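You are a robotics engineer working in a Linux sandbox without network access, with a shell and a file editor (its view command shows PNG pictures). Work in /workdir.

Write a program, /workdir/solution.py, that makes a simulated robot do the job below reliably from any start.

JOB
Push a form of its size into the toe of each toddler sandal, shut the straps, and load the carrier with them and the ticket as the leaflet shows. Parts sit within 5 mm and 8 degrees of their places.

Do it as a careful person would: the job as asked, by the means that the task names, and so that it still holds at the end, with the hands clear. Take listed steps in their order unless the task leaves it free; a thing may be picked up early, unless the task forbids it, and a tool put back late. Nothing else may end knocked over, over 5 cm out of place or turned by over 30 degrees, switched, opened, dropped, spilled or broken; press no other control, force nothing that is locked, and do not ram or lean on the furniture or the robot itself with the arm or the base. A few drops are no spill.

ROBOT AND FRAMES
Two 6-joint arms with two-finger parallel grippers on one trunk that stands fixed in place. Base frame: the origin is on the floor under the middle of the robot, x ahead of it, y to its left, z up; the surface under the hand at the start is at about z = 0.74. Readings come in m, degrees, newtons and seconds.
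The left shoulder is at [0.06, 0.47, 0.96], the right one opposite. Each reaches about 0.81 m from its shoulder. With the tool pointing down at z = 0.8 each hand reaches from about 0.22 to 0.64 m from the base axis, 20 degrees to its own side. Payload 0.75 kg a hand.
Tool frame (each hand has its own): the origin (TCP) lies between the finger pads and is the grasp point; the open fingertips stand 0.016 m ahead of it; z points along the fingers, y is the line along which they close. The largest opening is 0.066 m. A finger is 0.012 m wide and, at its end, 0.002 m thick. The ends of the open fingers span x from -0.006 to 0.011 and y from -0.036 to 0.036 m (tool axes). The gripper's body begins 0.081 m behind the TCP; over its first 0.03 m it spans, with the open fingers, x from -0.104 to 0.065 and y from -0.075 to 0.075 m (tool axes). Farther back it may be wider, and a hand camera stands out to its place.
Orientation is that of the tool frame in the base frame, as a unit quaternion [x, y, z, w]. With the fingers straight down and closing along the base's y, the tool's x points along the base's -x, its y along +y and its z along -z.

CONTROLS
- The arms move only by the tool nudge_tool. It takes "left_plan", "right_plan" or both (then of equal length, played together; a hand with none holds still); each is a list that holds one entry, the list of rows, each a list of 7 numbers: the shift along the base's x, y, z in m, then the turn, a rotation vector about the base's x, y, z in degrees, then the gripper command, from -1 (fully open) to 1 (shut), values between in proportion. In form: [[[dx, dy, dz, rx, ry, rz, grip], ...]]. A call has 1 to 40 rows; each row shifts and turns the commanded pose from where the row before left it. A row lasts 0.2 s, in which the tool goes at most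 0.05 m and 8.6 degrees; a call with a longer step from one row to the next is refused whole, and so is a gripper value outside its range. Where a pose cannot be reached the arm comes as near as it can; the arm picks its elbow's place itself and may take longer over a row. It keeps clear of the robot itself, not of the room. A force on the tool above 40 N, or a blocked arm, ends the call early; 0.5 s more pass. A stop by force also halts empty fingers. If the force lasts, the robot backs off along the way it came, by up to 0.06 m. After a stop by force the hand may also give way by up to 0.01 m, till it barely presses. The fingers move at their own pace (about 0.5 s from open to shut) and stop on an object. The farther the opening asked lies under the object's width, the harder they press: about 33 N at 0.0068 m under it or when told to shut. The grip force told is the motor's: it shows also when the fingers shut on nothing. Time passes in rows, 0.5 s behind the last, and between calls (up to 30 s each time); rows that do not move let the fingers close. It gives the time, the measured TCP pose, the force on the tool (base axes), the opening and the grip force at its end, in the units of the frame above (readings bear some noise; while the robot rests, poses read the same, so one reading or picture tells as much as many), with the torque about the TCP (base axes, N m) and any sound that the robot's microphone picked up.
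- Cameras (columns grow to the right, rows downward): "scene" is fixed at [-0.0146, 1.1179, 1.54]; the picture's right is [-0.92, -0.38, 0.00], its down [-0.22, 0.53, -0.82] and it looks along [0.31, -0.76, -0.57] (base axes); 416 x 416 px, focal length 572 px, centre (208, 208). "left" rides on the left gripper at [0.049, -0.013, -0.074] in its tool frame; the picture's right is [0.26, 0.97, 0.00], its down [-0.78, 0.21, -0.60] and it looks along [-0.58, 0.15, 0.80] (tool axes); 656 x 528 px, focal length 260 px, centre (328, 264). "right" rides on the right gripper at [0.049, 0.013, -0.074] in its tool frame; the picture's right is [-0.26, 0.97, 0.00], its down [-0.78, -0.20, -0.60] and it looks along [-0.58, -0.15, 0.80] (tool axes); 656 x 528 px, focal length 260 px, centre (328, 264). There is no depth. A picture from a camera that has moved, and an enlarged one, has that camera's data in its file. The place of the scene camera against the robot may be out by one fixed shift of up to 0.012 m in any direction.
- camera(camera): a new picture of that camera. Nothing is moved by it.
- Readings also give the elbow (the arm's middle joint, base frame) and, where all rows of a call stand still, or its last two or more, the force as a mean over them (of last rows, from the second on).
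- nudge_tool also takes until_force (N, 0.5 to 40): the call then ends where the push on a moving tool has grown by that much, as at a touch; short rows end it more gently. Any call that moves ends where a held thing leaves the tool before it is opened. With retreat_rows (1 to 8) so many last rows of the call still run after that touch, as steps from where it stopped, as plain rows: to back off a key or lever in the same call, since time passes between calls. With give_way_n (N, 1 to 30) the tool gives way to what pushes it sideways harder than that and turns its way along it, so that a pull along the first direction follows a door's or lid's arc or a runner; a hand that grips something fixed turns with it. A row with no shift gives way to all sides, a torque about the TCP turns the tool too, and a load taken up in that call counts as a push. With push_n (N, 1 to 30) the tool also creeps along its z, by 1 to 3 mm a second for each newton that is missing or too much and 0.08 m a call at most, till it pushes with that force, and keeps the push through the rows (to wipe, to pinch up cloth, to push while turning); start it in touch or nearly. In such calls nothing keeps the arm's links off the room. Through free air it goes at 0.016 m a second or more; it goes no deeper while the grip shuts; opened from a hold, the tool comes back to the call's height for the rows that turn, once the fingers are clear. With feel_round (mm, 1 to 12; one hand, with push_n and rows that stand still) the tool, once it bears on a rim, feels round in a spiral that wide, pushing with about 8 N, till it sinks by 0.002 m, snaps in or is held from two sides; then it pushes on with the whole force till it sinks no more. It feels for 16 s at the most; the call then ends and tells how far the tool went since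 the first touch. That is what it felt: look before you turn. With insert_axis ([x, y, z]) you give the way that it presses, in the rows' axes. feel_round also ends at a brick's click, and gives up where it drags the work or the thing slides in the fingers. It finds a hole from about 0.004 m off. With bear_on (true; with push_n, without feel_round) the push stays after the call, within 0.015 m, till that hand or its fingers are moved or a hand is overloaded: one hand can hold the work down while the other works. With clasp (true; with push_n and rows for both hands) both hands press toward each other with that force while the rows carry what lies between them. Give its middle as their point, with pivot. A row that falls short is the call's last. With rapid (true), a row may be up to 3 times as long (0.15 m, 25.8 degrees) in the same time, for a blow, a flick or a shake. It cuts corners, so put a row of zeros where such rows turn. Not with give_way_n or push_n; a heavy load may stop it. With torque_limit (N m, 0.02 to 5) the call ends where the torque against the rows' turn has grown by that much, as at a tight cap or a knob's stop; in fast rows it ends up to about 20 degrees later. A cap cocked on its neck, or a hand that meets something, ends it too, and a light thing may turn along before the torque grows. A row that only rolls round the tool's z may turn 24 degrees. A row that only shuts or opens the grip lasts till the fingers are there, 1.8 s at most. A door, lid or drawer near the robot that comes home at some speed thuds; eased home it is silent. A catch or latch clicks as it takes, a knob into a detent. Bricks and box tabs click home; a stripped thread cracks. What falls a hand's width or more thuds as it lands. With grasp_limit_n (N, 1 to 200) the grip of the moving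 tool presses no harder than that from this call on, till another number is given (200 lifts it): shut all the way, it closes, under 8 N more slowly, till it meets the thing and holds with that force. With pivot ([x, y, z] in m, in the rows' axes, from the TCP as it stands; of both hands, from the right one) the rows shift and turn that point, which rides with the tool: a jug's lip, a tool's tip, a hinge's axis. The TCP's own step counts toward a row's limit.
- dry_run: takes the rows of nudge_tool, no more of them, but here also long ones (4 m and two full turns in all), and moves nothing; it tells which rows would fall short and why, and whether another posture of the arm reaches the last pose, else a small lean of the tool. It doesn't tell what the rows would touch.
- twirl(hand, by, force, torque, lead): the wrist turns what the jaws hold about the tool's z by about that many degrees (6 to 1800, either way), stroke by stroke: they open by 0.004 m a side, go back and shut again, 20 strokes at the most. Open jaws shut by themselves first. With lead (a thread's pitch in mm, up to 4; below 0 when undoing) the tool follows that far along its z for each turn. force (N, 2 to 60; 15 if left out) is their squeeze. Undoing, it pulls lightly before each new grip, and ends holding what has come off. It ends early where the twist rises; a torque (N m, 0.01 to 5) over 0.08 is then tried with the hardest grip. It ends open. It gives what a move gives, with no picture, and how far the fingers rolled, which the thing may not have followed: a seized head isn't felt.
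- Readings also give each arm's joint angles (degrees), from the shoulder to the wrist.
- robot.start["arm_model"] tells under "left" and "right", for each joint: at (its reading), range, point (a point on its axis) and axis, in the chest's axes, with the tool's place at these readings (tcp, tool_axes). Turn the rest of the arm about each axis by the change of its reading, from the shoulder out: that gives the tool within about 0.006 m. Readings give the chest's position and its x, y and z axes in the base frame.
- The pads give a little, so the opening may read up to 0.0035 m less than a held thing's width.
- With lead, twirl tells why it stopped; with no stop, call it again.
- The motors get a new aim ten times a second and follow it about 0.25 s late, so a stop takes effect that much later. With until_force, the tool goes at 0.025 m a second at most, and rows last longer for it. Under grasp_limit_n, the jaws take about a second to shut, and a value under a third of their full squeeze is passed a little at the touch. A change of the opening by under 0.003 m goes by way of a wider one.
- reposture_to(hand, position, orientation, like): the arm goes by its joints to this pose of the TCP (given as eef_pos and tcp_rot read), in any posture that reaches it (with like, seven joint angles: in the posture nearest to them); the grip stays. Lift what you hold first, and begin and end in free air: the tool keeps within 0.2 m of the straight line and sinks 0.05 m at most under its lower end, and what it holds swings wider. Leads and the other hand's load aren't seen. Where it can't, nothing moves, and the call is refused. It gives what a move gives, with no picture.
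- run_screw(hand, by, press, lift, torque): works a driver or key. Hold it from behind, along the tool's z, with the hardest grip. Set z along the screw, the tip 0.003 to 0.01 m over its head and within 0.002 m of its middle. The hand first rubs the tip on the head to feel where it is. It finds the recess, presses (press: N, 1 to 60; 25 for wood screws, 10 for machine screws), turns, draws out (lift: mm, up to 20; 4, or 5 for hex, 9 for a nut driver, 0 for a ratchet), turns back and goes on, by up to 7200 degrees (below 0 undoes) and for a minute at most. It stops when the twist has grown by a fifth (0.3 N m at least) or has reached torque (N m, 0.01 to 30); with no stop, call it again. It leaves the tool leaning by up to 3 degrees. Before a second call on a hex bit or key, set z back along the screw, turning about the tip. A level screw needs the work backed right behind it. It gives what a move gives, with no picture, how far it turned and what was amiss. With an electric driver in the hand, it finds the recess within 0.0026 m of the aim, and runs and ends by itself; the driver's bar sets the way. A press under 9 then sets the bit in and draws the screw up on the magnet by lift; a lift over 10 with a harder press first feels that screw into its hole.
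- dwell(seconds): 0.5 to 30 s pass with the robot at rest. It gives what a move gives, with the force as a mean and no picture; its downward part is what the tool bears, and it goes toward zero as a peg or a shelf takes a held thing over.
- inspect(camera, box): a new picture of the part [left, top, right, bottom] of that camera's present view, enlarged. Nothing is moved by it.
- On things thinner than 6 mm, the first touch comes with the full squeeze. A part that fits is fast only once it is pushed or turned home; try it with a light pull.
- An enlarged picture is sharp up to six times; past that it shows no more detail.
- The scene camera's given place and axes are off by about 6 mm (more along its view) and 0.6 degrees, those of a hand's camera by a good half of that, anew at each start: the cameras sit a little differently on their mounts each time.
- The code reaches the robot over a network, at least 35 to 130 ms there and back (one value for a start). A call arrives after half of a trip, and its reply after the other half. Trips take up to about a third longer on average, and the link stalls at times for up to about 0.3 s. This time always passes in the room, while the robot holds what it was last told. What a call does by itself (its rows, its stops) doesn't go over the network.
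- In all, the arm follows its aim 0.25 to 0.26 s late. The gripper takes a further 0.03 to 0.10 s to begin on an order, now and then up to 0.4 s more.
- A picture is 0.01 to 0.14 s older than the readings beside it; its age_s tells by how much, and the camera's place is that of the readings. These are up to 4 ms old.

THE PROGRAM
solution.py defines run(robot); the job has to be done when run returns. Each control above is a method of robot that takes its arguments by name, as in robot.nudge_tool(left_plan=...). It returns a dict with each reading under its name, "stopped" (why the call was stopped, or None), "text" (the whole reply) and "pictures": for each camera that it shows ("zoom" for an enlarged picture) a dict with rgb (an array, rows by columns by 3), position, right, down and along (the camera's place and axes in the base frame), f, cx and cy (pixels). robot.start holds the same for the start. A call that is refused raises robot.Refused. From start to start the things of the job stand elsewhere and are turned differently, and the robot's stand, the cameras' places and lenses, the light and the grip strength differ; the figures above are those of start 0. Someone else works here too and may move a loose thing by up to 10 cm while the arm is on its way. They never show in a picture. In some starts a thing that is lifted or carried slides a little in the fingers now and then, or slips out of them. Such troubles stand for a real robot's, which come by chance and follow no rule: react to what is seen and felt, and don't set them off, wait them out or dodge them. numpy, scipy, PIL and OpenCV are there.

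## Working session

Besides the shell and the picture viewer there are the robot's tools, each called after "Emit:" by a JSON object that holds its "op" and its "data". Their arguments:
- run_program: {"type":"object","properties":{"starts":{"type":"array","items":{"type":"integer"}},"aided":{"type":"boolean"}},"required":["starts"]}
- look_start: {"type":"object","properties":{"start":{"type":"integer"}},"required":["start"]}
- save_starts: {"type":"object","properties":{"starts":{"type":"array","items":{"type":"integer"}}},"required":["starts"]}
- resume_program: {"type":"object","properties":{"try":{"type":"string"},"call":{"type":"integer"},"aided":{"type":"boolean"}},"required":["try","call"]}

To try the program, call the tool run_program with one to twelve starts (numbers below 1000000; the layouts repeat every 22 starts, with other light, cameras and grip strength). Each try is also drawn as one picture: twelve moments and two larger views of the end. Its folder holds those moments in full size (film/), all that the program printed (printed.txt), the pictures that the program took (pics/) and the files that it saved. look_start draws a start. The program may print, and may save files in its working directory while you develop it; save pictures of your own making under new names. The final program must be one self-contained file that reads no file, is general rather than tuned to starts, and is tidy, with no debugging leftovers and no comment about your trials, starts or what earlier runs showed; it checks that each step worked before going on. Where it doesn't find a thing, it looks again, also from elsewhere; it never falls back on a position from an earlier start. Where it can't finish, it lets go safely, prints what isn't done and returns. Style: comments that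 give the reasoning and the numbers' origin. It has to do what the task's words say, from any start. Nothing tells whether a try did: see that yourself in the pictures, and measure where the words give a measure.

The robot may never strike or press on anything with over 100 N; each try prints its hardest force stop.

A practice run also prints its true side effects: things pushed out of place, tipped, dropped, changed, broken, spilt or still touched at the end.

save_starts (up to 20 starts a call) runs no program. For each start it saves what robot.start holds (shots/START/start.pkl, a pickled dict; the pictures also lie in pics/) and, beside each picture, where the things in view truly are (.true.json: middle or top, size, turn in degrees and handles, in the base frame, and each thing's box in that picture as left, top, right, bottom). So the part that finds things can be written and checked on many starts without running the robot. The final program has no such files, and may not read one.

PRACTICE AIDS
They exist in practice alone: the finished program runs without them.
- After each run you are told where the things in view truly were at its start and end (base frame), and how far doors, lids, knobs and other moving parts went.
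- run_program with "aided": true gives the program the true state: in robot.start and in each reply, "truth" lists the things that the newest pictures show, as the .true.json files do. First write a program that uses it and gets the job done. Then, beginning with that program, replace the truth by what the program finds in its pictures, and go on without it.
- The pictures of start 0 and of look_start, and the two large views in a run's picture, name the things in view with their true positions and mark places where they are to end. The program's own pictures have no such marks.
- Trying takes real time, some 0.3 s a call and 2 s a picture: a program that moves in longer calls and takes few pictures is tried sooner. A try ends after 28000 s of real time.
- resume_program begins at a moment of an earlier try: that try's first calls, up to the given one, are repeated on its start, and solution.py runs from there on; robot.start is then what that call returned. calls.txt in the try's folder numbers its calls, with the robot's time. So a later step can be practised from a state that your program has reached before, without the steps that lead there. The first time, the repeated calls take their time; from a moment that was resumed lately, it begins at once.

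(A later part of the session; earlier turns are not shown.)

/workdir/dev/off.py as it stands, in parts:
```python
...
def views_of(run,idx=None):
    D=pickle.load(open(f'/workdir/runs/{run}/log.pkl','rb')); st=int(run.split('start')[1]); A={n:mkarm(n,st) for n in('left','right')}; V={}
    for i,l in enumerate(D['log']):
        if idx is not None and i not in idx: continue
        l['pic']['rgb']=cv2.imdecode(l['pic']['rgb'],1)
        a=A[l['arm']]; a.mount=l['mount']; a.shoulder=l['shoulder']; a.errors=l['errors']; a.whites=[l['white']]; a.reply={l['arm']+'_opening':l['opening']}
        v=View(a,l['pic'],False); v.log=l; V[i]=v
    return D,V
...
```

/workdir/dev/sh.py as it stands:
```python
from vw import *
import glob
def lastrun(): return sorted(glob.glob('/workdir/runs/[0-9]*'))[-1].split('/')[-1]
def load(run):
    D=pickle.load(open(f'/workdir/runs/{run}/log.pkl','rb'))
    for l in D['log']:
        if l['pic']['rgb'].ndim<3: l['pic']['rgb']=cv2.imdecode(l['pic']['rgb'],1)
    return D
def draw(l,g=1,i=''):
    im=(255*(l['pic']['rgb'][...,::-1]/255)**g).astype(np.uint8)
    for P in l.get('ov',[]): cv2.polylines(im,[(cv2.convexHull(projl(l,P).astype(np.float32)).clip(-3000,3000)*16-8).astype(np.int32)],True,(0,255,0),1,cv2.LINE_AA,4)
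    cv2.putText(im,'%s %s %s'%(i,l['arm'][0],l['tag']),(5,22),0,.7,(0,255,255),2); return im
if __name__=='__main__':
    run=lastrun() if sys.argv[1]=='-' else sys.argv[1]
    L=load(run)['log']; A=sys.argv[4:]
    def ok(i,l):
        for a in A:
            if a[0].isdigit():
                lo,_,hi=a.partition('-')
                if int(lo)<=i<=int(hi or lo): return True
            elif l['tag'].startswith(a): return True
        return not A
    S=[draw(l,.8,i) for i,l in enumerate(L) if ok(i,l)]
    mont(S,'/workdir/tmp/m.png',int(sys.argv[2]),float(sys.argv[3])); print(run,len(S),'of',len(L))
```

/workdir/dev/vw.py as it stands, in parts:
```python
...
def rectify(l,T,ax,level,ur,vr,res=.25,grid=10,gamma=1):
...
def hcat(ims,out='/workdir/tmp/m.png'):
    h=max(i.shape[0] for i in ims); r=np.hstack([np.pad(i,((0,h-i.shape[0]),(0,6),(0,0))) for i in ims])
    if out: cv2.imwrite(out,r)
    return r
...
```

Emit:
{"op": "run_program", "data": {"starts": [8,10], "aided": true}}

```text
start 8: the program ran to its end; ended at 902 s after 290 calls; force stops 0; side effects: none; picture: runs/027_start8/film.png
truly, at the start (base frame, m): sandal carrier middle [0.529, 0.026, 0.754], turned -88.0 degrees; pink left toddler sandal middle [0.36, -0.358, 0.77], turned -102.0 degrees; large toe form middle [0.312, 0.182, 0.757], turned -159.0 degrees; pink right toddler sandal middle [0.604, 0.385, 0.77], turned 19.0 degrees; large toe form middle [0.344, -0.052, 0.757], turned 15.0 degrees; yellow left toddler sandal middle [0.529, -0.352, 0.767], turned 17.0 degrees; small toe form middle [0.311, 0.048, 0.756], turned 176.0 degrees; yellow right toddler sandal middle [0.408, 0.395, 0.767], turned -174.0 degrees; small toe form middle [0.359, -0.205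, 0.756], turned 21.0 degrees; lot ticket middle [0.689, -0.251, 0.785], turned -125.0 degrees; pink left toddler sandal strap middle [0.362, -0.424, 0.797], turned to 95.1 degrees (shut 0.0, open 125.0); yellow left toddler sandal strap middle [0.58, -0.322, 0.791], turned to 95.0 degrees (shut 0.0, open 125.0); yellow right toddler sandal strap middle [0.465, 0.387, 0.79], turned to 95.1 degrees (shut 0.0, open 125.0)
truly, at the end (base frame, m): sandal carrier middle [0.562, 0.042, 0.754], turned -95.0 degrees; pink left toddler sandal middle [0.557, 0.202, 0.778], turned -94.0 degrees; large toe form middle [0.554, 0.196, 0.779], turned -103.0 degrees; pink right toddler sandal middle [0.549, 0.088, 0.778], turned -95.0 degrees; large toe form middle [0.341, -0.075, 0.757], turned -113.0 degrees; yellow left toddler sandal middle [0.529, -0.352, 0.767], turned 17.0 degrees; small toe form middle [0.311, 0.048, 0.756], turned 176.0 degrees; yellow right toddler sandal middle [0.408, 0.395, 0.767], turned -174.0 degrees; lot ticket middle [0.689, -0.251, 0.785], turned -125.0 degrees; yellow left toddler sandal strap middle [0.58, -0.322, 0.791], turned to 95.0 degrees (shut 0.0, open 125.0); yellow right toddler sandal strap middle [0.465, 0.387, 0.79], turned to 95.1 degrees (shut 0.0, open 125.0)
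truly, parts that move: pink left toddler sandal strap turns from 0 (shut) to 125 (open) degrees: 95.1 at the start, -0 to 98.4 on the way, -0 at the end; yellow left toddler sandal strap turns from 0 (shut) to 125 (open) degrees: 95 at the start, 95 to 95 on the way, 95 at the end; yellow right toddler sandal strap turns from 0 (shut) to 125 (open) degrees: 95.1 at the start, 95.1 to 95.1 on the way, 95.1 at the end; pink right toddler sandal strap turns from 0 (shut) to 125 (open) degrees: 95.1 at the start, 95 to 95.4 on the way, 95.4 at the end
the form 24 is not where it was; looking again
the sandal 24 L is not where it was; looking again
the form 24 has turned in the fingers; looking again
the form 24 is not where it was; looking again
FAILED Failed('giving up')
calls 290 pics 66 cpu 76

start 10: the program ran to its end; ended at 1003 s after 344 calls; force stops 0; side effects: none; picture: runs/027_start10/film.png
truly, at the start (base frame, m): sandal carrier middle [0.511, 0.13, 0.754], turned -90.0 degrees; pink left toddler sandal middle [0.38, -0.233, 0.77], turned -31.0 degrees; large toe form middle [0.345, 0.327, 0.757], turned 169.0 degrees; pink right toddler sandal middle [0.538, 0.462, 0.77], turned 79.0 degrees; large toe form middle [0.308, 0.059, 0.757], turned 0.0 degrees; yellow left toddler sandal middle [0.526, -0.249, 0.767], turned 6.0 degrees; small toe form middle [0.326, 0.166, 0.756], turned -53.0 degrees; yellow right toddler sandal middle [0.324, 0.512, 0.767], turned -121.0 degrees; small toe form middle [0.289, -0.05, 0.756], turned 23.0 degrees; lot ticket middle [0.649, -0.228, 0.785], turned -109.0 degrees; pink right toddler sandal strap middle [0.511, 0.403, 0.796], turned to 95.1 degrees (shut 0.0, open 125.0); yellow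 right toddler sandal strap middle [0.365, 0.554, 0.79], turned to 95.1 degrees (shut 0.0, open 125.0); pink left toddler sandal strap middle [0.442, -0.252, 0.797], turned to 95.1 degrees (shut 0.0, open 125.0); yellow left toddler sandal strap middle [0.581, -0.229, 0.791], turned to 95.1 degrees (shut 0.0, open 125.0)
truly, at the end (base frame, m): sandal carrier middle [0.531, 0.128, 0.754], turned -94.0 degrees; pink left toddler sandal middle [0.524, 0.287, 0.778], turned -94.0 degrees; large toe form middle [0.532, 0.285, 0.779], turned -98.0 degrees; pink right toddler sandal middle [0.516, 0.176, 0.778], turned -93.0 degrees; large toe form middle [0.309, 0.052, 0.757], turned 0.0 degrees; yellow left toddler sandal middle [0.526, -0.249, 0.767], turned 6.0 degrees; small toe form middle [0.326, 0.166, 0.756], turned -53.0 degrees; yellow right toddler sandal middle [0.324, 0.512, 0.767], turned -121.0 degrees; small toe form middle [0.289, -0.05, 0.756], turned 23.0 degrees; lot ticket middle [0.649, -0.228, 0.785], turned -109.0 degrees; pink right toddler sandal strap middle [0.534, 0.237, 0.805], turned to 93.2 degrees (shut 0.0, open 125.0)
truly, parts that move: pink right toddler sandal strap turns from 0 (shut) to 125 (open) degrees: 95.1 at the start, 93.2 to 96.5 on the way, 93.2 at the end; yellow right toddler sandal strap turns from 0 (shut) to 125 (open) degrees: 95.1 at the start, 95.1 to 95.1 on the way, 95.1 at the end; pink left toddler sandal strap turns from 0 (shut) to 125 (open) degrees: 95.1 at the start, -0 to 97.3 on the way, -0 at the end; yellow left toddler sandal strap turns from 0 (shut) to 125 (open) degrees: 95.1 at the start, 95.1 to 95.1 on the way, 95.1 at the end
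the sandal 24 L is not where it was; looking again
the form 24 has turned in the fingers; looking again
the left arm was stopped: stopped in row 5 (left hand): the held thing left the tool; the commanded pose is now the measured one; looking again
FAILED Failed('giving up')
calls 344 pics 80 cpu 57
```

```bash
cd /workdir && sed -n '/CHECKPOINT/,$p' runs/027_start8/trace.txt | grep -v "grip 0.004" | cut -c1-150 | head -120
```

```text
  51/ 17 CHECKPOINT 51 seat
  51/ 17 seat sandal 24 L
  51/ 17 pick right sandal 24 L (-47.2 30.6 45.0 | y-160.7 p10.0 r180.0)
  53/ 18    sight pick sandal 24 L d (-0.3 0.9 0.0 | y0.5 p-0.0 r0.0) score 1.27 1.27
  57/ 18    grip 0.0036
  58/ 18    grip 0.0036
  58/ 18 put_down right (490.8 -75.4 752.0 | y-30.0 p0.0 r0.0)
  60/ 18    grip 0.0036
  61/ 19    fit sight_held<put_down sandal 24 L d (2.0 2.9 0.9 | y3.8 p0.2 r-0.7) share 0.80 len 0.38
  63/ 19    lag put_down<fetch [-0.1 -0.   3.5] [-0.1 -0.   0.1] op 0.0036
  65/ 19 pick left sandal 24 L (-48.4 30.2 45.0 | y-160.7 p20.0 r180.0)
  70/ 20    sight pick sandal 24 L d (1.3 0.1 0.0 | y1.9 p-0.0 r0.0) score 1.21 1.21
  73/ 20    lag move<pick [1.7 0.2 3.3] [0.  0.  0.3] op 0.0261
  74/ 20    lag move<pick [-0.3  0.7 -3.3] [0.1 0.1 0.1] op 0.0261
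  77/ 20 put_down left (511.6 183.0 747.0 | y1.5 p0.0 r0.0)
  79/ 21    fit sight_held<put_down sandal 24 L d (2.2 0.4 3.3 | y1.3 p-0.7 r-1.2) share 0.65 len 0.38
  81/ 21    lag put_down<seat [ 0.5 -0.2  3.5] [-0.1 -0.3 -0.3] op 0.0047
  90/ 23    fit track_carrier<examine carrier d (0.4 -0.6 0.0 | y-0.2 p-0.0 r-0.0) share 0.73 len 1.10
  90/ 23    sight examine sandal 24 L d (0.6 -0.3 1.4 | y-0.3 p-0.2 r1.5) score 1.49 1.49
  90/ 23    off (-0.4 0.3 1.4 | y-0.0 p-0.2 r1.5)
  90/ 23   is_seated sandal 24 L -> True
  90/ 23 CHECKPOINT 90 insert_form
  90/ 23 insert_form sandal 24 L
  90/ 23 push_carrier None
  90/ 23 pick left form 24 (1.1 0.0 19.1 | y180.0 p10.0 r180.0)
  93/ 24    sight pick form 24 d (17.1 -28.2 0.0 | y4.9 p0.0 r-0.0) score -0.66 0.36
  93/ 24 recover
  93/ 24 survey
 109/ 30    fit track_carrier<survey carrier d (-0.2 0.3 -0.0 | y0.2 p0.0 r0.0) share 0.88 len 3.41
 109/ 30 insert_form sandal 24 L
 109/ 30 push_carrier None
 109/ 30 pick left form 24 (1.1 0.0 19.1 | y180.0 p10.0 r180.0)
 113/ 31    sight pick form 24 d (-0.1 0.7 -0.0 | y-1.3 p0.0 r-0.0) score 1.26 1.28
 119/ 31    grip 0.048
 120/ 31    grip 0.048
 120/ 31    grip 0.048
 121/ 32    fit sight_held<insert_form form 24 d (-0.9 -0.8 -0.0 | y0.1 p-1.1 r-0.4) share 0.70 len 0.16
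 123/ 32    grip 0.048
 124/ 33    fit sight_held<insert_form form 24 d (0.0 -0.2 -0.4 | y-0.5 p0.4 r0.1) share 0.66 len 0.16
 124/ 33    sight insert_form sandal 24 L d (-0.6 -0.1 0.0 | y0.5 p-0.0 r0.0) score 0.87 0.83
 128/ 33    lag insert_form<persist [ 0.1 -1.2  1.3] [0.1 0.  0. ] op 0.048
 128/ 33    grip 0.048
 130/ 33 CHECKPOINT 130 push_form
 130/ 33 push_form sandal 24 L
 135/ 33    lag push_form<persist [ 1.  -0.8  5.8] [-0.2 -0.4 -0.1] op 0.0143
 136/ 33    lag move<push_form [ 0.9 -0.8  5.5] [-0.3 -0.5 -0.1] op 0.0143
 137/ 33    lag move<push_form [ 0.5 -1.1  4.8] [-0.3 -0.3 -0. ] op 0.0144
 139/ 33    lag push_form<persist [-1.6 -0.7 -3.3] [ 0.3  0.4 -0.2] op 0.0137
 140/ 33    lag push_form<persist [-0.2  0.9 -2.9] [0.2 0.2 0.1] op 0.0137
 141/ 33    lag open_up<sight_form [-2.3  1.  -3.2] [0.1 0.4 0. ] op 0.0137
 146/ 35    sight sight_form sandal 24 L d (20.2 -8.4 0.0 | y12.9 p-0.0 r0.0) score 0.35 0.41
 146/ 35 recover
 146/ 35 survey
 160/ 41    fit track_carrier<survey carrier d (4.1 -2.7 0.0 | y-6.6 p-0.0 r0.0) share 0.33 len 3.32
 160/ 41    fit track_carrier<survey carrier d (0.1 2.8 -0.0 | y1.5 p0.0 r-0.0) share 0.86 len 3.60
 160/ 41 push_form sandal 24 L
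 170/ 41    lag push_form<persist [-1.8 -1.   1.3] [-0.1  0.1 -0.3] op 0.0138
 171/ 41    lag push_form<persist [-1.6  1.3 -4. ] [0.4 0.6 0.1] op 0.0138
 176/ 42    lag sight_form<push_form [-0.6  0.7 -3.6] [0.1 0.3 0.3] op 0.0659
 177/ 43    sight sight_form sandal 24 L d (-1.6 1.7 0.0 | y0.9 p-0.0 r-0.0) score 1.44 1.44
 177/ 43    fit sight_form<push_form form 24 d (0.0 0.0 0.0 | y0.0 p0.0 r0.0) share 0.00 len 0.00
 177/ 43   sight_form sandal 24 L -> -0.0015
 177/ 43 CHECKPOINT 177 shut_strap
 177/ 43 shut_strap sandal 24 L
 181/ 43    lag shut_strap<persist [ 1.8  1.2 -1.1] [-0.1 -0.1  0.2] op 0.0
 182/ 43    SOUND heard: click
 182/ 43    lag shut_strap<persist [ 0.6  0.8 -0.8] [-0.   0.2  0.2] op 0.0
 183/ 43 CHECKPOINT 183 seat
 183/ 43 seat sandal 24 R
 183/ 43 pick left sandal 24 R (-47.2 30.6 45.0 | y-160.7 p10.0 r180.0)
 187/ 44    sight pick sandal 24 R d (0.3 -0.1 0.0 | y-0.3 p-0.0 r0.0) score 1.11 1.11
 191/ 44    grip 0.0034
 192/ 44    grip 0.0034
 192/ 44 put_down left (551.3 67.0 747.0 | y-5.0 p0.0 r-0.0)
 193/ 44    grip 0.0034
 194/ 45    fit sight_held<put_down sandal 24 R d (2.4 3.9 1.6 | y4.7 p-0.5 r-0.5) share 0.78 len 0.39
 200/ 45    lag put_down<seat [ 0.7 -0.8  3.5] [-0.  -0.3 -0. ] op 0.0034
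 208/ 47    fit track_carrier<examine carrier d (0.0 0.1 0.0 | y0.0 p-0.0 r-0.0) share 0.78 len 1.84
 208/ 47    sight examine sandal 24 R d (0.7 -0.6 2.0 | y0.7 p-0.4 r0.1) score 1.36 1.36
 208/ 47    off (0.7 -0.7 2.0 | y0.7 p-0.4 r0.1)
 208/ 47   is_seated sandal 24 R -> True
 208/ 47 CHECKPOINT 208 insert_form
 208/ 47 insert_form sandal 24 R
 208/ 47 push_carrier [ 0. 25.  0.]
 214/ 47    lag move<push_carrier [-1.1  0.2 -4.6] [ 0.   0.3 -0.3] op 0.0658
 215/ 47    lag move<push_carrier [-0.9  0.1 -2.9] [ 0.   0.1 -0.2] op 0.0658
 217/ 47    lag push_carrier<insert_form [ 3.2 -6.1  2. ] [-0.5 -0.4 -0.2] op 0.0658
 219/ 47    lag open_up<check_carrier [ 2.8 -0.3  5.3] [ 0.  -0.7 -0.3] op 0.0658
 220/ 47    lag check_carrier<push_carrier [-0.6 -0.1 -3.4] [-0.3  0.1  0.1] op 0.0658
 221/ 48    fit track_carrier<check_carrier carrier d (-0.2 -5.4 -0.0 | y-0.1 p0.0 r-0.0) share 0.92 len 0.46
 221/ 48 pick right form 24 (-2.0 0.0 19.8 | y180.0 p20.0 r180.0)
 222/ 48    lag pick<fetch [-0.1 -0.   3. ] [0.2 0.  0.2] op 0.0658
 223/ 49    sight pick form 24 d (0.4 2.8 0.0 | y-9.7 p-0.0 r-0.0) score 0.97 0.96
 227/ 49    grip 0.0492
 228/ 49    grip 0.0492
 228/ 49 put_down right (340.0 -75.0 740.0 | y-30.0 p0.0 r0.0)
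 229/ 49    grip 0.0492
 230/ 50    fit sight_held<put_down form 24 d (0.0 0.2 0.2 | y2.2 p-0.1 r-0.5) share 0.19 len 0.17
 230/ 50 recover
 230/ 50    grip 0.0492
 230/ 50 put_down right (339.8 -52.4 740.0 | y93.7 p-0.0 r-0.0)
 233/ 50    lag put_down<recover [1.5 2.3 2.6] [ 0.3 -0.2 -0.1] op 0.0492
 235/ 50 survey
 251/ 56    fit track_carrier<survey carrier d (0.3 2.1 -0.0 | y-0.3 p0.0 r-0.0) share 0.87 len 3.51
 251/ 56 insert_form sandal 24 R
 251/ 56 push_carrier None
 251/ 56 pick right form 24 (-2.0 0.0 19.8 | y180.0 p20.0 r180.0)
 255/ 57    sight pick form 24 d (0.5 3.1 0.0 | y-10.6 p-0.0 r-0.0) score 0.98 0.97
 260/ 57    grip 0.0482
 261/ 57    grip 0.0482
 261/ 57 put_down right (340.0 -75.0 740.0 | y-30.0 p0.0 r0.0)
 262/ 57    grip 0.0482
 263/ 58    fit sight_held<put_down form 24 d (1.4 0.2 2.3 | y3.8 p-0.8 r-0.8) share 0.29 len 0.16
 267/ 58    lag put_down<fetch [-0.3 -0.   3.8] [ 0.1 -0.   0.5] op 0.048
 269/ 58 pick left form 24 (-8.2 0.0 19.4 | y180.0 p40.0 r180.0)
 274/ 59    sight pick form 24 d (-1.7 0.2 0.0 | y10.0 p-0.0 r-0.0) score 0.61 0.63
 274/ 59 recover
 274/ 59 survey
 276/ 59    lag survey<recover [-0.7  0.6  4.5] [-0.3 -0.4  0.2] op 0.0658
 290/ 65    fit track_carrier<survey carrier d (-0.1 -0.1 -0.0 | y0.0 p0.0 r0.0) share 0.87 len 3.50
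```

```bash
cd /workdir/dev && export OMP_NUM_THREADS=1 && python3 sh.py 027_start8 3 0.8 32-35 42-43 49-50 59
```

```text
027_start8 9 of 66
```

View /workdir/tmp/m.png

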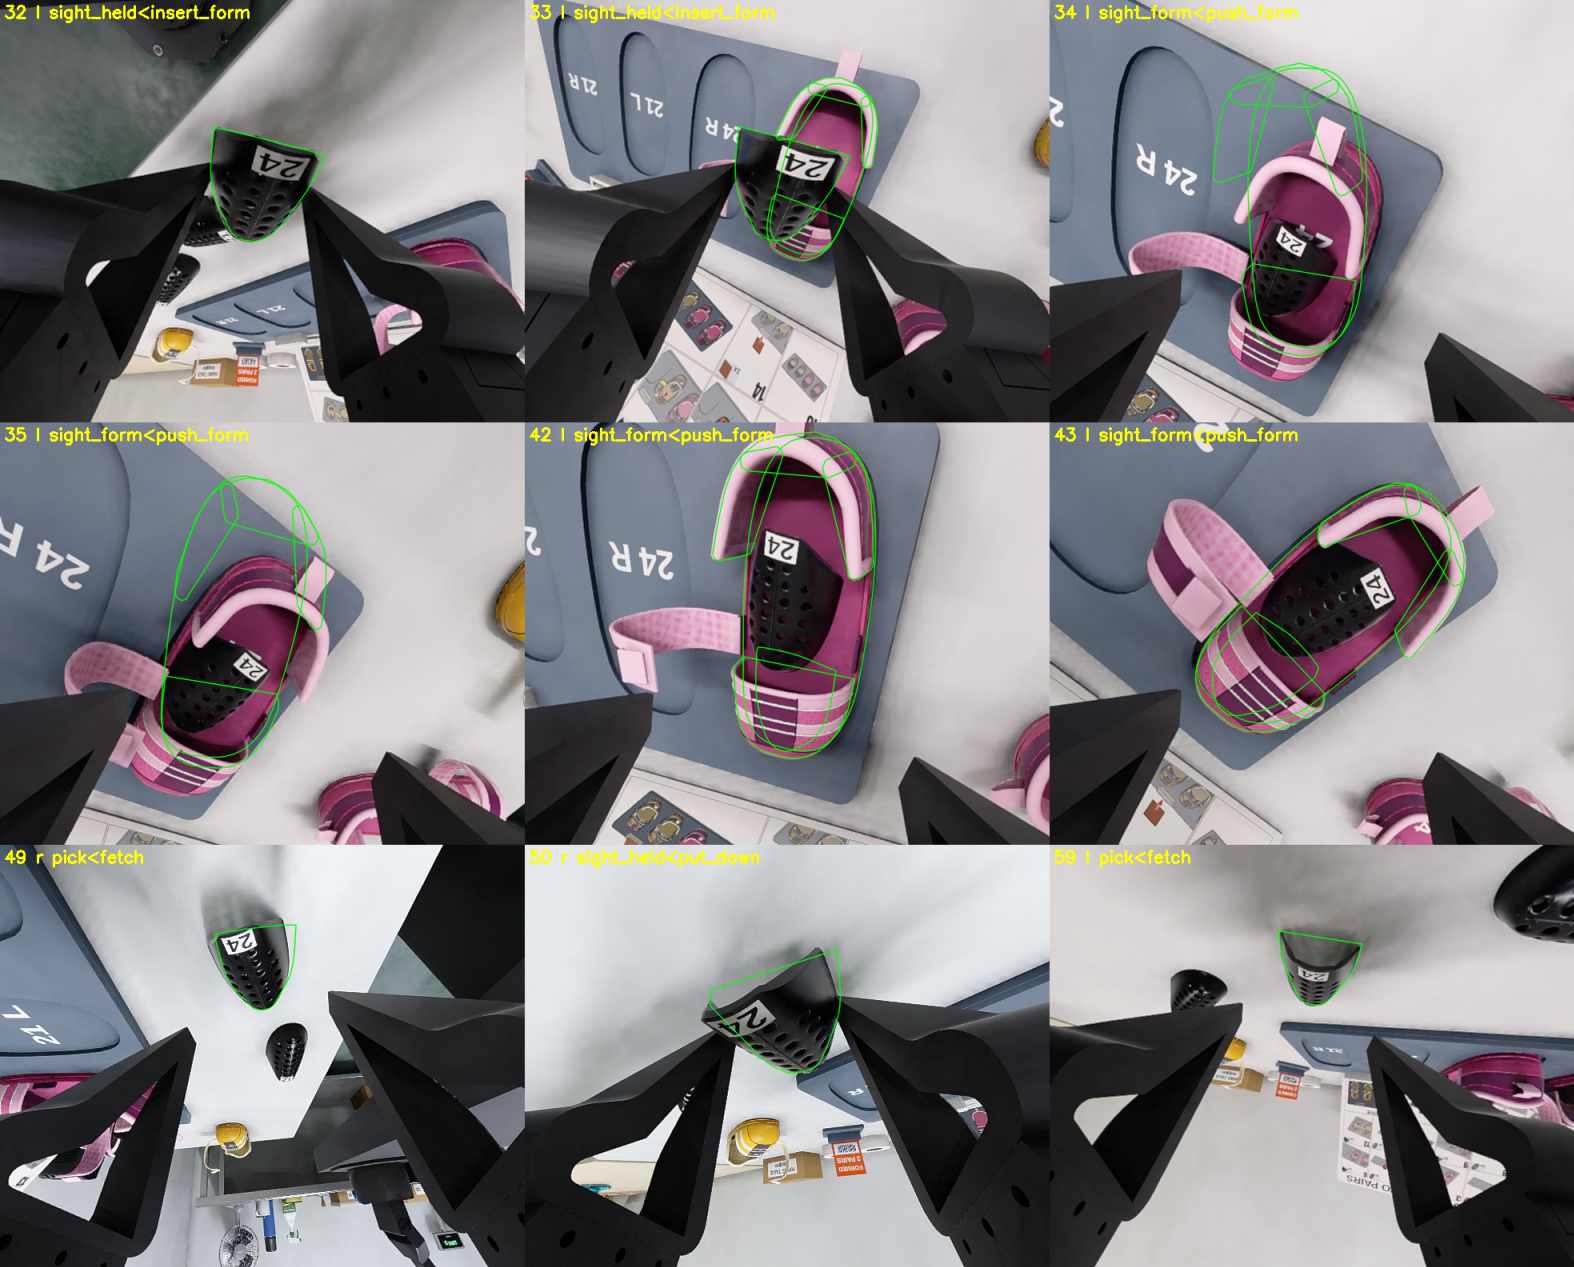

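```bash
cd /workdir && sed -n '/CHECKPOINT/,$p' runs/027_start10/trace.txt | grep -v "grip 0.00" | cut -c1-140 | sed -n '10,100p' | grep -vE "survey|CHECKP|push_carrier None"
```

```text
  87/ 25    lag let_go<put_down [0.5 0.6 4.8] [ 0.4 -0.2 -0. ] op 0.0257
  87/ 25 pick left sandal 24 L (-48.4 30.2 45.0 | y-160.7 p20.0 r180.0)
  89/ 25    lag park<travel [ 1.2 -0.6  2.7] [ 0.3  0.1 -0.2] op 0.0257
  92/ 26    sight pick sandal 24 L d (-1.1 1.5 0.0 | y1.2 p0.0 r0.0) score 1.24 1.24
  98/ 26 put_down left (499.9 284.7 747.0 | y-0.2 p0.0 r-0.0)
 100/ 27    fit sight_held<put_down sandal 24 L d (4.2 1.9 3.8 | y3.5 p-1.9 r-1.1) share 0.59 len 0.37
 104/ 27    lag put_down<seat [ 0.4 -0.4  2.4] [-0.1 -0.4  0.1] op 0.0039
 112/ 29    fit track_carrier<examine carrier d (0.4 0.2 0.0 | y-0.1 p-0.0 r0.0) share 0.70 len 1.07
 112/ 29    sight examine sandal 24 L d (0.6 -0.1 2.0 | y0.7 p0.3 r0.6) score 1.42 1.42
 112/ 29    off (-0.2 -0.3 2.0 | y0.8 p0.3 r0.6)
 112/ 29   is_seated sandal 24 L -> True
 112/ 29 insert_form sandal 24 L
 112/ 29 pick left form 24 (-3.5 0.0 19.9 | y180.0 p25.0 r180.0)
 114/ 29    lag pick<fetch [-2.5  2.1 -1. ] [0.2 0.1 0. ] op 0.066
 115/ 30    sight pick form 24 d (-0.4 -0.4 0.0 | y-0.2 p-0.0 r-0.0) score 0.95 0.99
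 124/ 30    grip 0.049
 125/ 30    grip 0.049
 125/ 30    grip 0.049
 126/ 31    fit sight_held<insert_form form 24 d (-0.1 -0.5 0.1 | y-0.6 p0.2 r0.0) share 0.27 len 0.16
 127/ 31    grip 0.049
 128/ 32    fit sight_held<insert_form form 24 d (-0.6 -0.9 -2.9 | y0.7 p0.3 r-0.4) share 0.29 len 0.17
 128/ 32    sight insert_form sandal 24 L d (-0.2 0.2 0.0 | y0.3 p0.0 r-0.0) score 1.24 1.24
 135/ 32    lag insert_form<persist [ 0.7 -0.1  0.1] [ 0.1 -0.4  0.2] op 0.049
 135/ 32    grip 0.049
 137/ 32 push_form sandal 24 L
 142/ 32    lag push_form<persist [ 1.6 -0.2  6.6] [-0.1 -0.7  0.2] op 0.0143
 143/ 32    lag move<push_form [ 1.5 -0.4  5.5] [-0.5 -0.6  0.1] op 0.0142
 145/ 32    lag push_form<persist [-1.7 -0.7 -2. ] [ 0.1  0.5 -0.1] op 0.0138
 149/ 32    lag sight_form<push_form [-0.2  0.5 -4. ] [0.4 0.2 0.1] op 0.0656
 152/ 34    sight sight_form sandal 24 L d (26.5 -5.1 -0.0 | y2.4 p-0.0 r-0.0) score 0.37 0.72
 152/ 34 recover
 167/ 40 push_form sandal 24 L
 172/ 40    lag push_form<persist [1.  0.9 4.4] [-0.1 -0.3  0. ] op 0.0138
 173/ 40    lag move<push_form [1.3 0.8 4.3] [-0.1 -0.3  0. ] op 0.0138
 174/ 40    lag move<push_form [2.4 0.4 3.7] [-0.2 -0.6  0.1] op 0.014
 175/ 40    lag move<push_form [2.3 0.2 3.6] [-0.3 -0.6  0.3] op 0.014
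 176/ 40    lag move<push_form [2.1 0.1 3.5] [-0.  -0.6  0.1] op 0.0141
 177/ 40    lag push_form<persist [ 3.  -0.8  2. ] [-0.3 -0.5  0.1] op 0.0141
 178/ 40    lag push_form<persist [-2.  -1.1 -6.1] [-0.   0.8 -0. ] op 0.0136
 179/ 40    lag open_up<sight_form [-3.8  1.4 -3.8] [ 0.3  0.5 -0.1] op 0.0136
 181/ 40    lag sight_form<push_form [-1.5 -0.8 -4.5] [0.5 0.6 0. ] op 0.0653
 184/ 42    sight sight_form sandal 24 L d (2.1 -0.9 0.0 | y0.0 p-0.0 r-0.0) score 1.35 1.35
 184/ 42    fit sight_form<push_form form 24 d (-12.5 -1.3 -0.0 | y0.1 p-0.0 r-0.0) share 0.13 len 0.17
 184/ 42   sight_form sandal 24 L -> 0.0146
 187/ 42    lag push_form<persist [ 1.1 -0.6  5.9] [-0.2 -0.5 -0.2] op 0.0141
 188/ 42    lag move<push_form [ 1.5 -0.7  5.9] [-0.2 -0.6 -0. ] op 0.0141
 189/ 42    lag move<push_form [ 2.2 -0.8  5.8] [-0.2 -0.7 -0.1] op 0.0141
 190/ 42    lag move<push_form [ 2.3 -0.6  5.7] [-0.4 -0.6  0.2] op 0.0142
 191/ 42    lag move<push_form [ 2.4 -0.7  5.6] [-0.2 -0.7  0. ] op 0.0142
 192/ 42    lag push_form<persist [ 0.7 -2.7  1.8] [-0.1 -0.4 -0.1] op 0.0142
 193/ 42    lag push_form<persist [-3.5  1.1 -8.5] [0.5 1.2 0.1] op 0.0143
 194/ 42    lag open_up<sight_form [-3.6  0.7 -9.3] [0.2 0.9 0.1] op 0.0143
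 196/ 42    lag sight_form<push_form [-1.8  0.7 -6.3] [ 0.6  0.6 -0.1] op 0.0664
 199/ 44    sight sight_form sandal 24 L d (-11.6 3.1 0.0 | y1.6 p-0.0 r-0.0) score 1.40 1.40
 199/ 44    fit sight_form<push_form form 24 d (0.0 0.0 0.0 | y0.0 p0.0 r0.0) share 0.00 len 0.00
 199/ 44   sight_form sandal 24 L -> -0.0115
 199/ 44 shut_strap sandal 24 L
 201/ 44    lag shut_strap<persist [-0.5  0.9 -3.1] [0.1 0.1 0.2] op 0.0
 204/ 44    lag shut_strap<persist [0.4 0.2 0.3] [ 0.   0.1 -0.2] op 0.0
 205/ 44    SOUND heard: click
 205/ 44    lag shut_strap<persist [-0.2  0.5 -0.6] [ 0.3 -0.  -0.1] op 0.0
 206/ 44 seat sandal 24 R
 206/ 44 pick left sandal 24 R (-47.2 -30.6 45.0 | y160.7 p10.0 r-180.0)
 210/ 45    sight pick sandal 24 R d (0.6 -0.5 0.0 | y-0.4 p-0.0 r-0.0) score 1.03 1.03
 219/ 45 put_down left (529.9 168.5 747.0 | y-6.1 p0.0 r-0.0)
 220/ 45    lag put_down<seat [-1.2 -2.  -2.4] [ 0.1  0.1 -0.3] op 0.0036
 221/ 46    fit sight_held<put_down sandal 24 R d (1.6 -4.4 0.4 | y-4.8 p0.7 r0.5) share 0.65 len 0.40
 223/ 46    lag put_down<seat [ 1.  -1.5  6.7] [-0.2 -0.4  0.3] op 0.0034
 231/ 48    fit track_carrier<examine carrier d (-6.7 3.1 -0.0 | y1.6 p0.0 r0.0) share 0.82 len 1.19
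 231/ 48    sight examine sandal 24 R d (2.1 -0.3 4.7 | y0.8 p-1.6 r-1.8) score 1.25 1.26
 231/ 48    off (10.0 -3.4 4.7 | y-0.8 p-1.6 r-1.8)
 231/ 48   is_seated sandal 24 R -> False
 231/ 48 pick left sandal 24 R (-48.4 30.2 45.0 | y-160.7 p20.0 r180.0)
 233/ 49    sight pick sandal 24 R d (-0.5 -0.3 0.0 | y-0.4 p-0.0 r-0.0) score 1.15 1.15
 238/ 49 put_down left (522.3 172.1 747.0 | y-4.5 p0.0 r-0.0)
 240/ 50    fit sight_held<put_down sandal 24 R d (2.2 2.3 1.3 | y2.1 p-1.4 r-0.1) share 0.76 len 0.38
 246/ 50    lag put_down<seat [ 0.5 -0.2  3.4] [-0.3 -0.5  0.3] op 0.0039
 249/ 50    lag open_up<examine [ 1.3 -2.   2.9] [ 0.1 -0.1  0.1] op 0.0256
 254/ 52    fit track_carrier<examine carrier d (-0.1 -0.1 -0.0 | y0.0 p0.0 r-0.0) share 0.77 len 1.54
 254/ 52    sight examine sandal 24 R d (0.9 0.3 1.5 | y1.2 p-0.1 r-0.3) score 1.21 1.21
 254/ 52    off (1.0 0.3 1.5 | y1.2 p-0.1 r-0.3)
 254/ 52   is_seated sandal 24 R -> True
```

```bash
cd /workdir/dev && export OMP_NUM_THREADS=1 && cat > lab.py <<'E'
from off import *
D,V=views_of('027_start8',[31,32,42,43]); S=[]
for i in 31,32:
    l=V[i].log; T=l['fits'][0][2][0]; S.append(rectify(l,T,(0,1),33.5,(-45,5),(-25,25),.125,5,.8))
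D,V=views_of('027_start10')
for i,v in V.items():
    if v.log['tag'].startswith('sight_held<insert'): 
        T=v.log['fits'][0][2][0]; S.append(rectify(v.log,T,(0,1),33.5,(-45,5),(-25,25),.125,5,.8))
hcat(S[:4])
E
python3 lab.py
```

```text
(no output)
```

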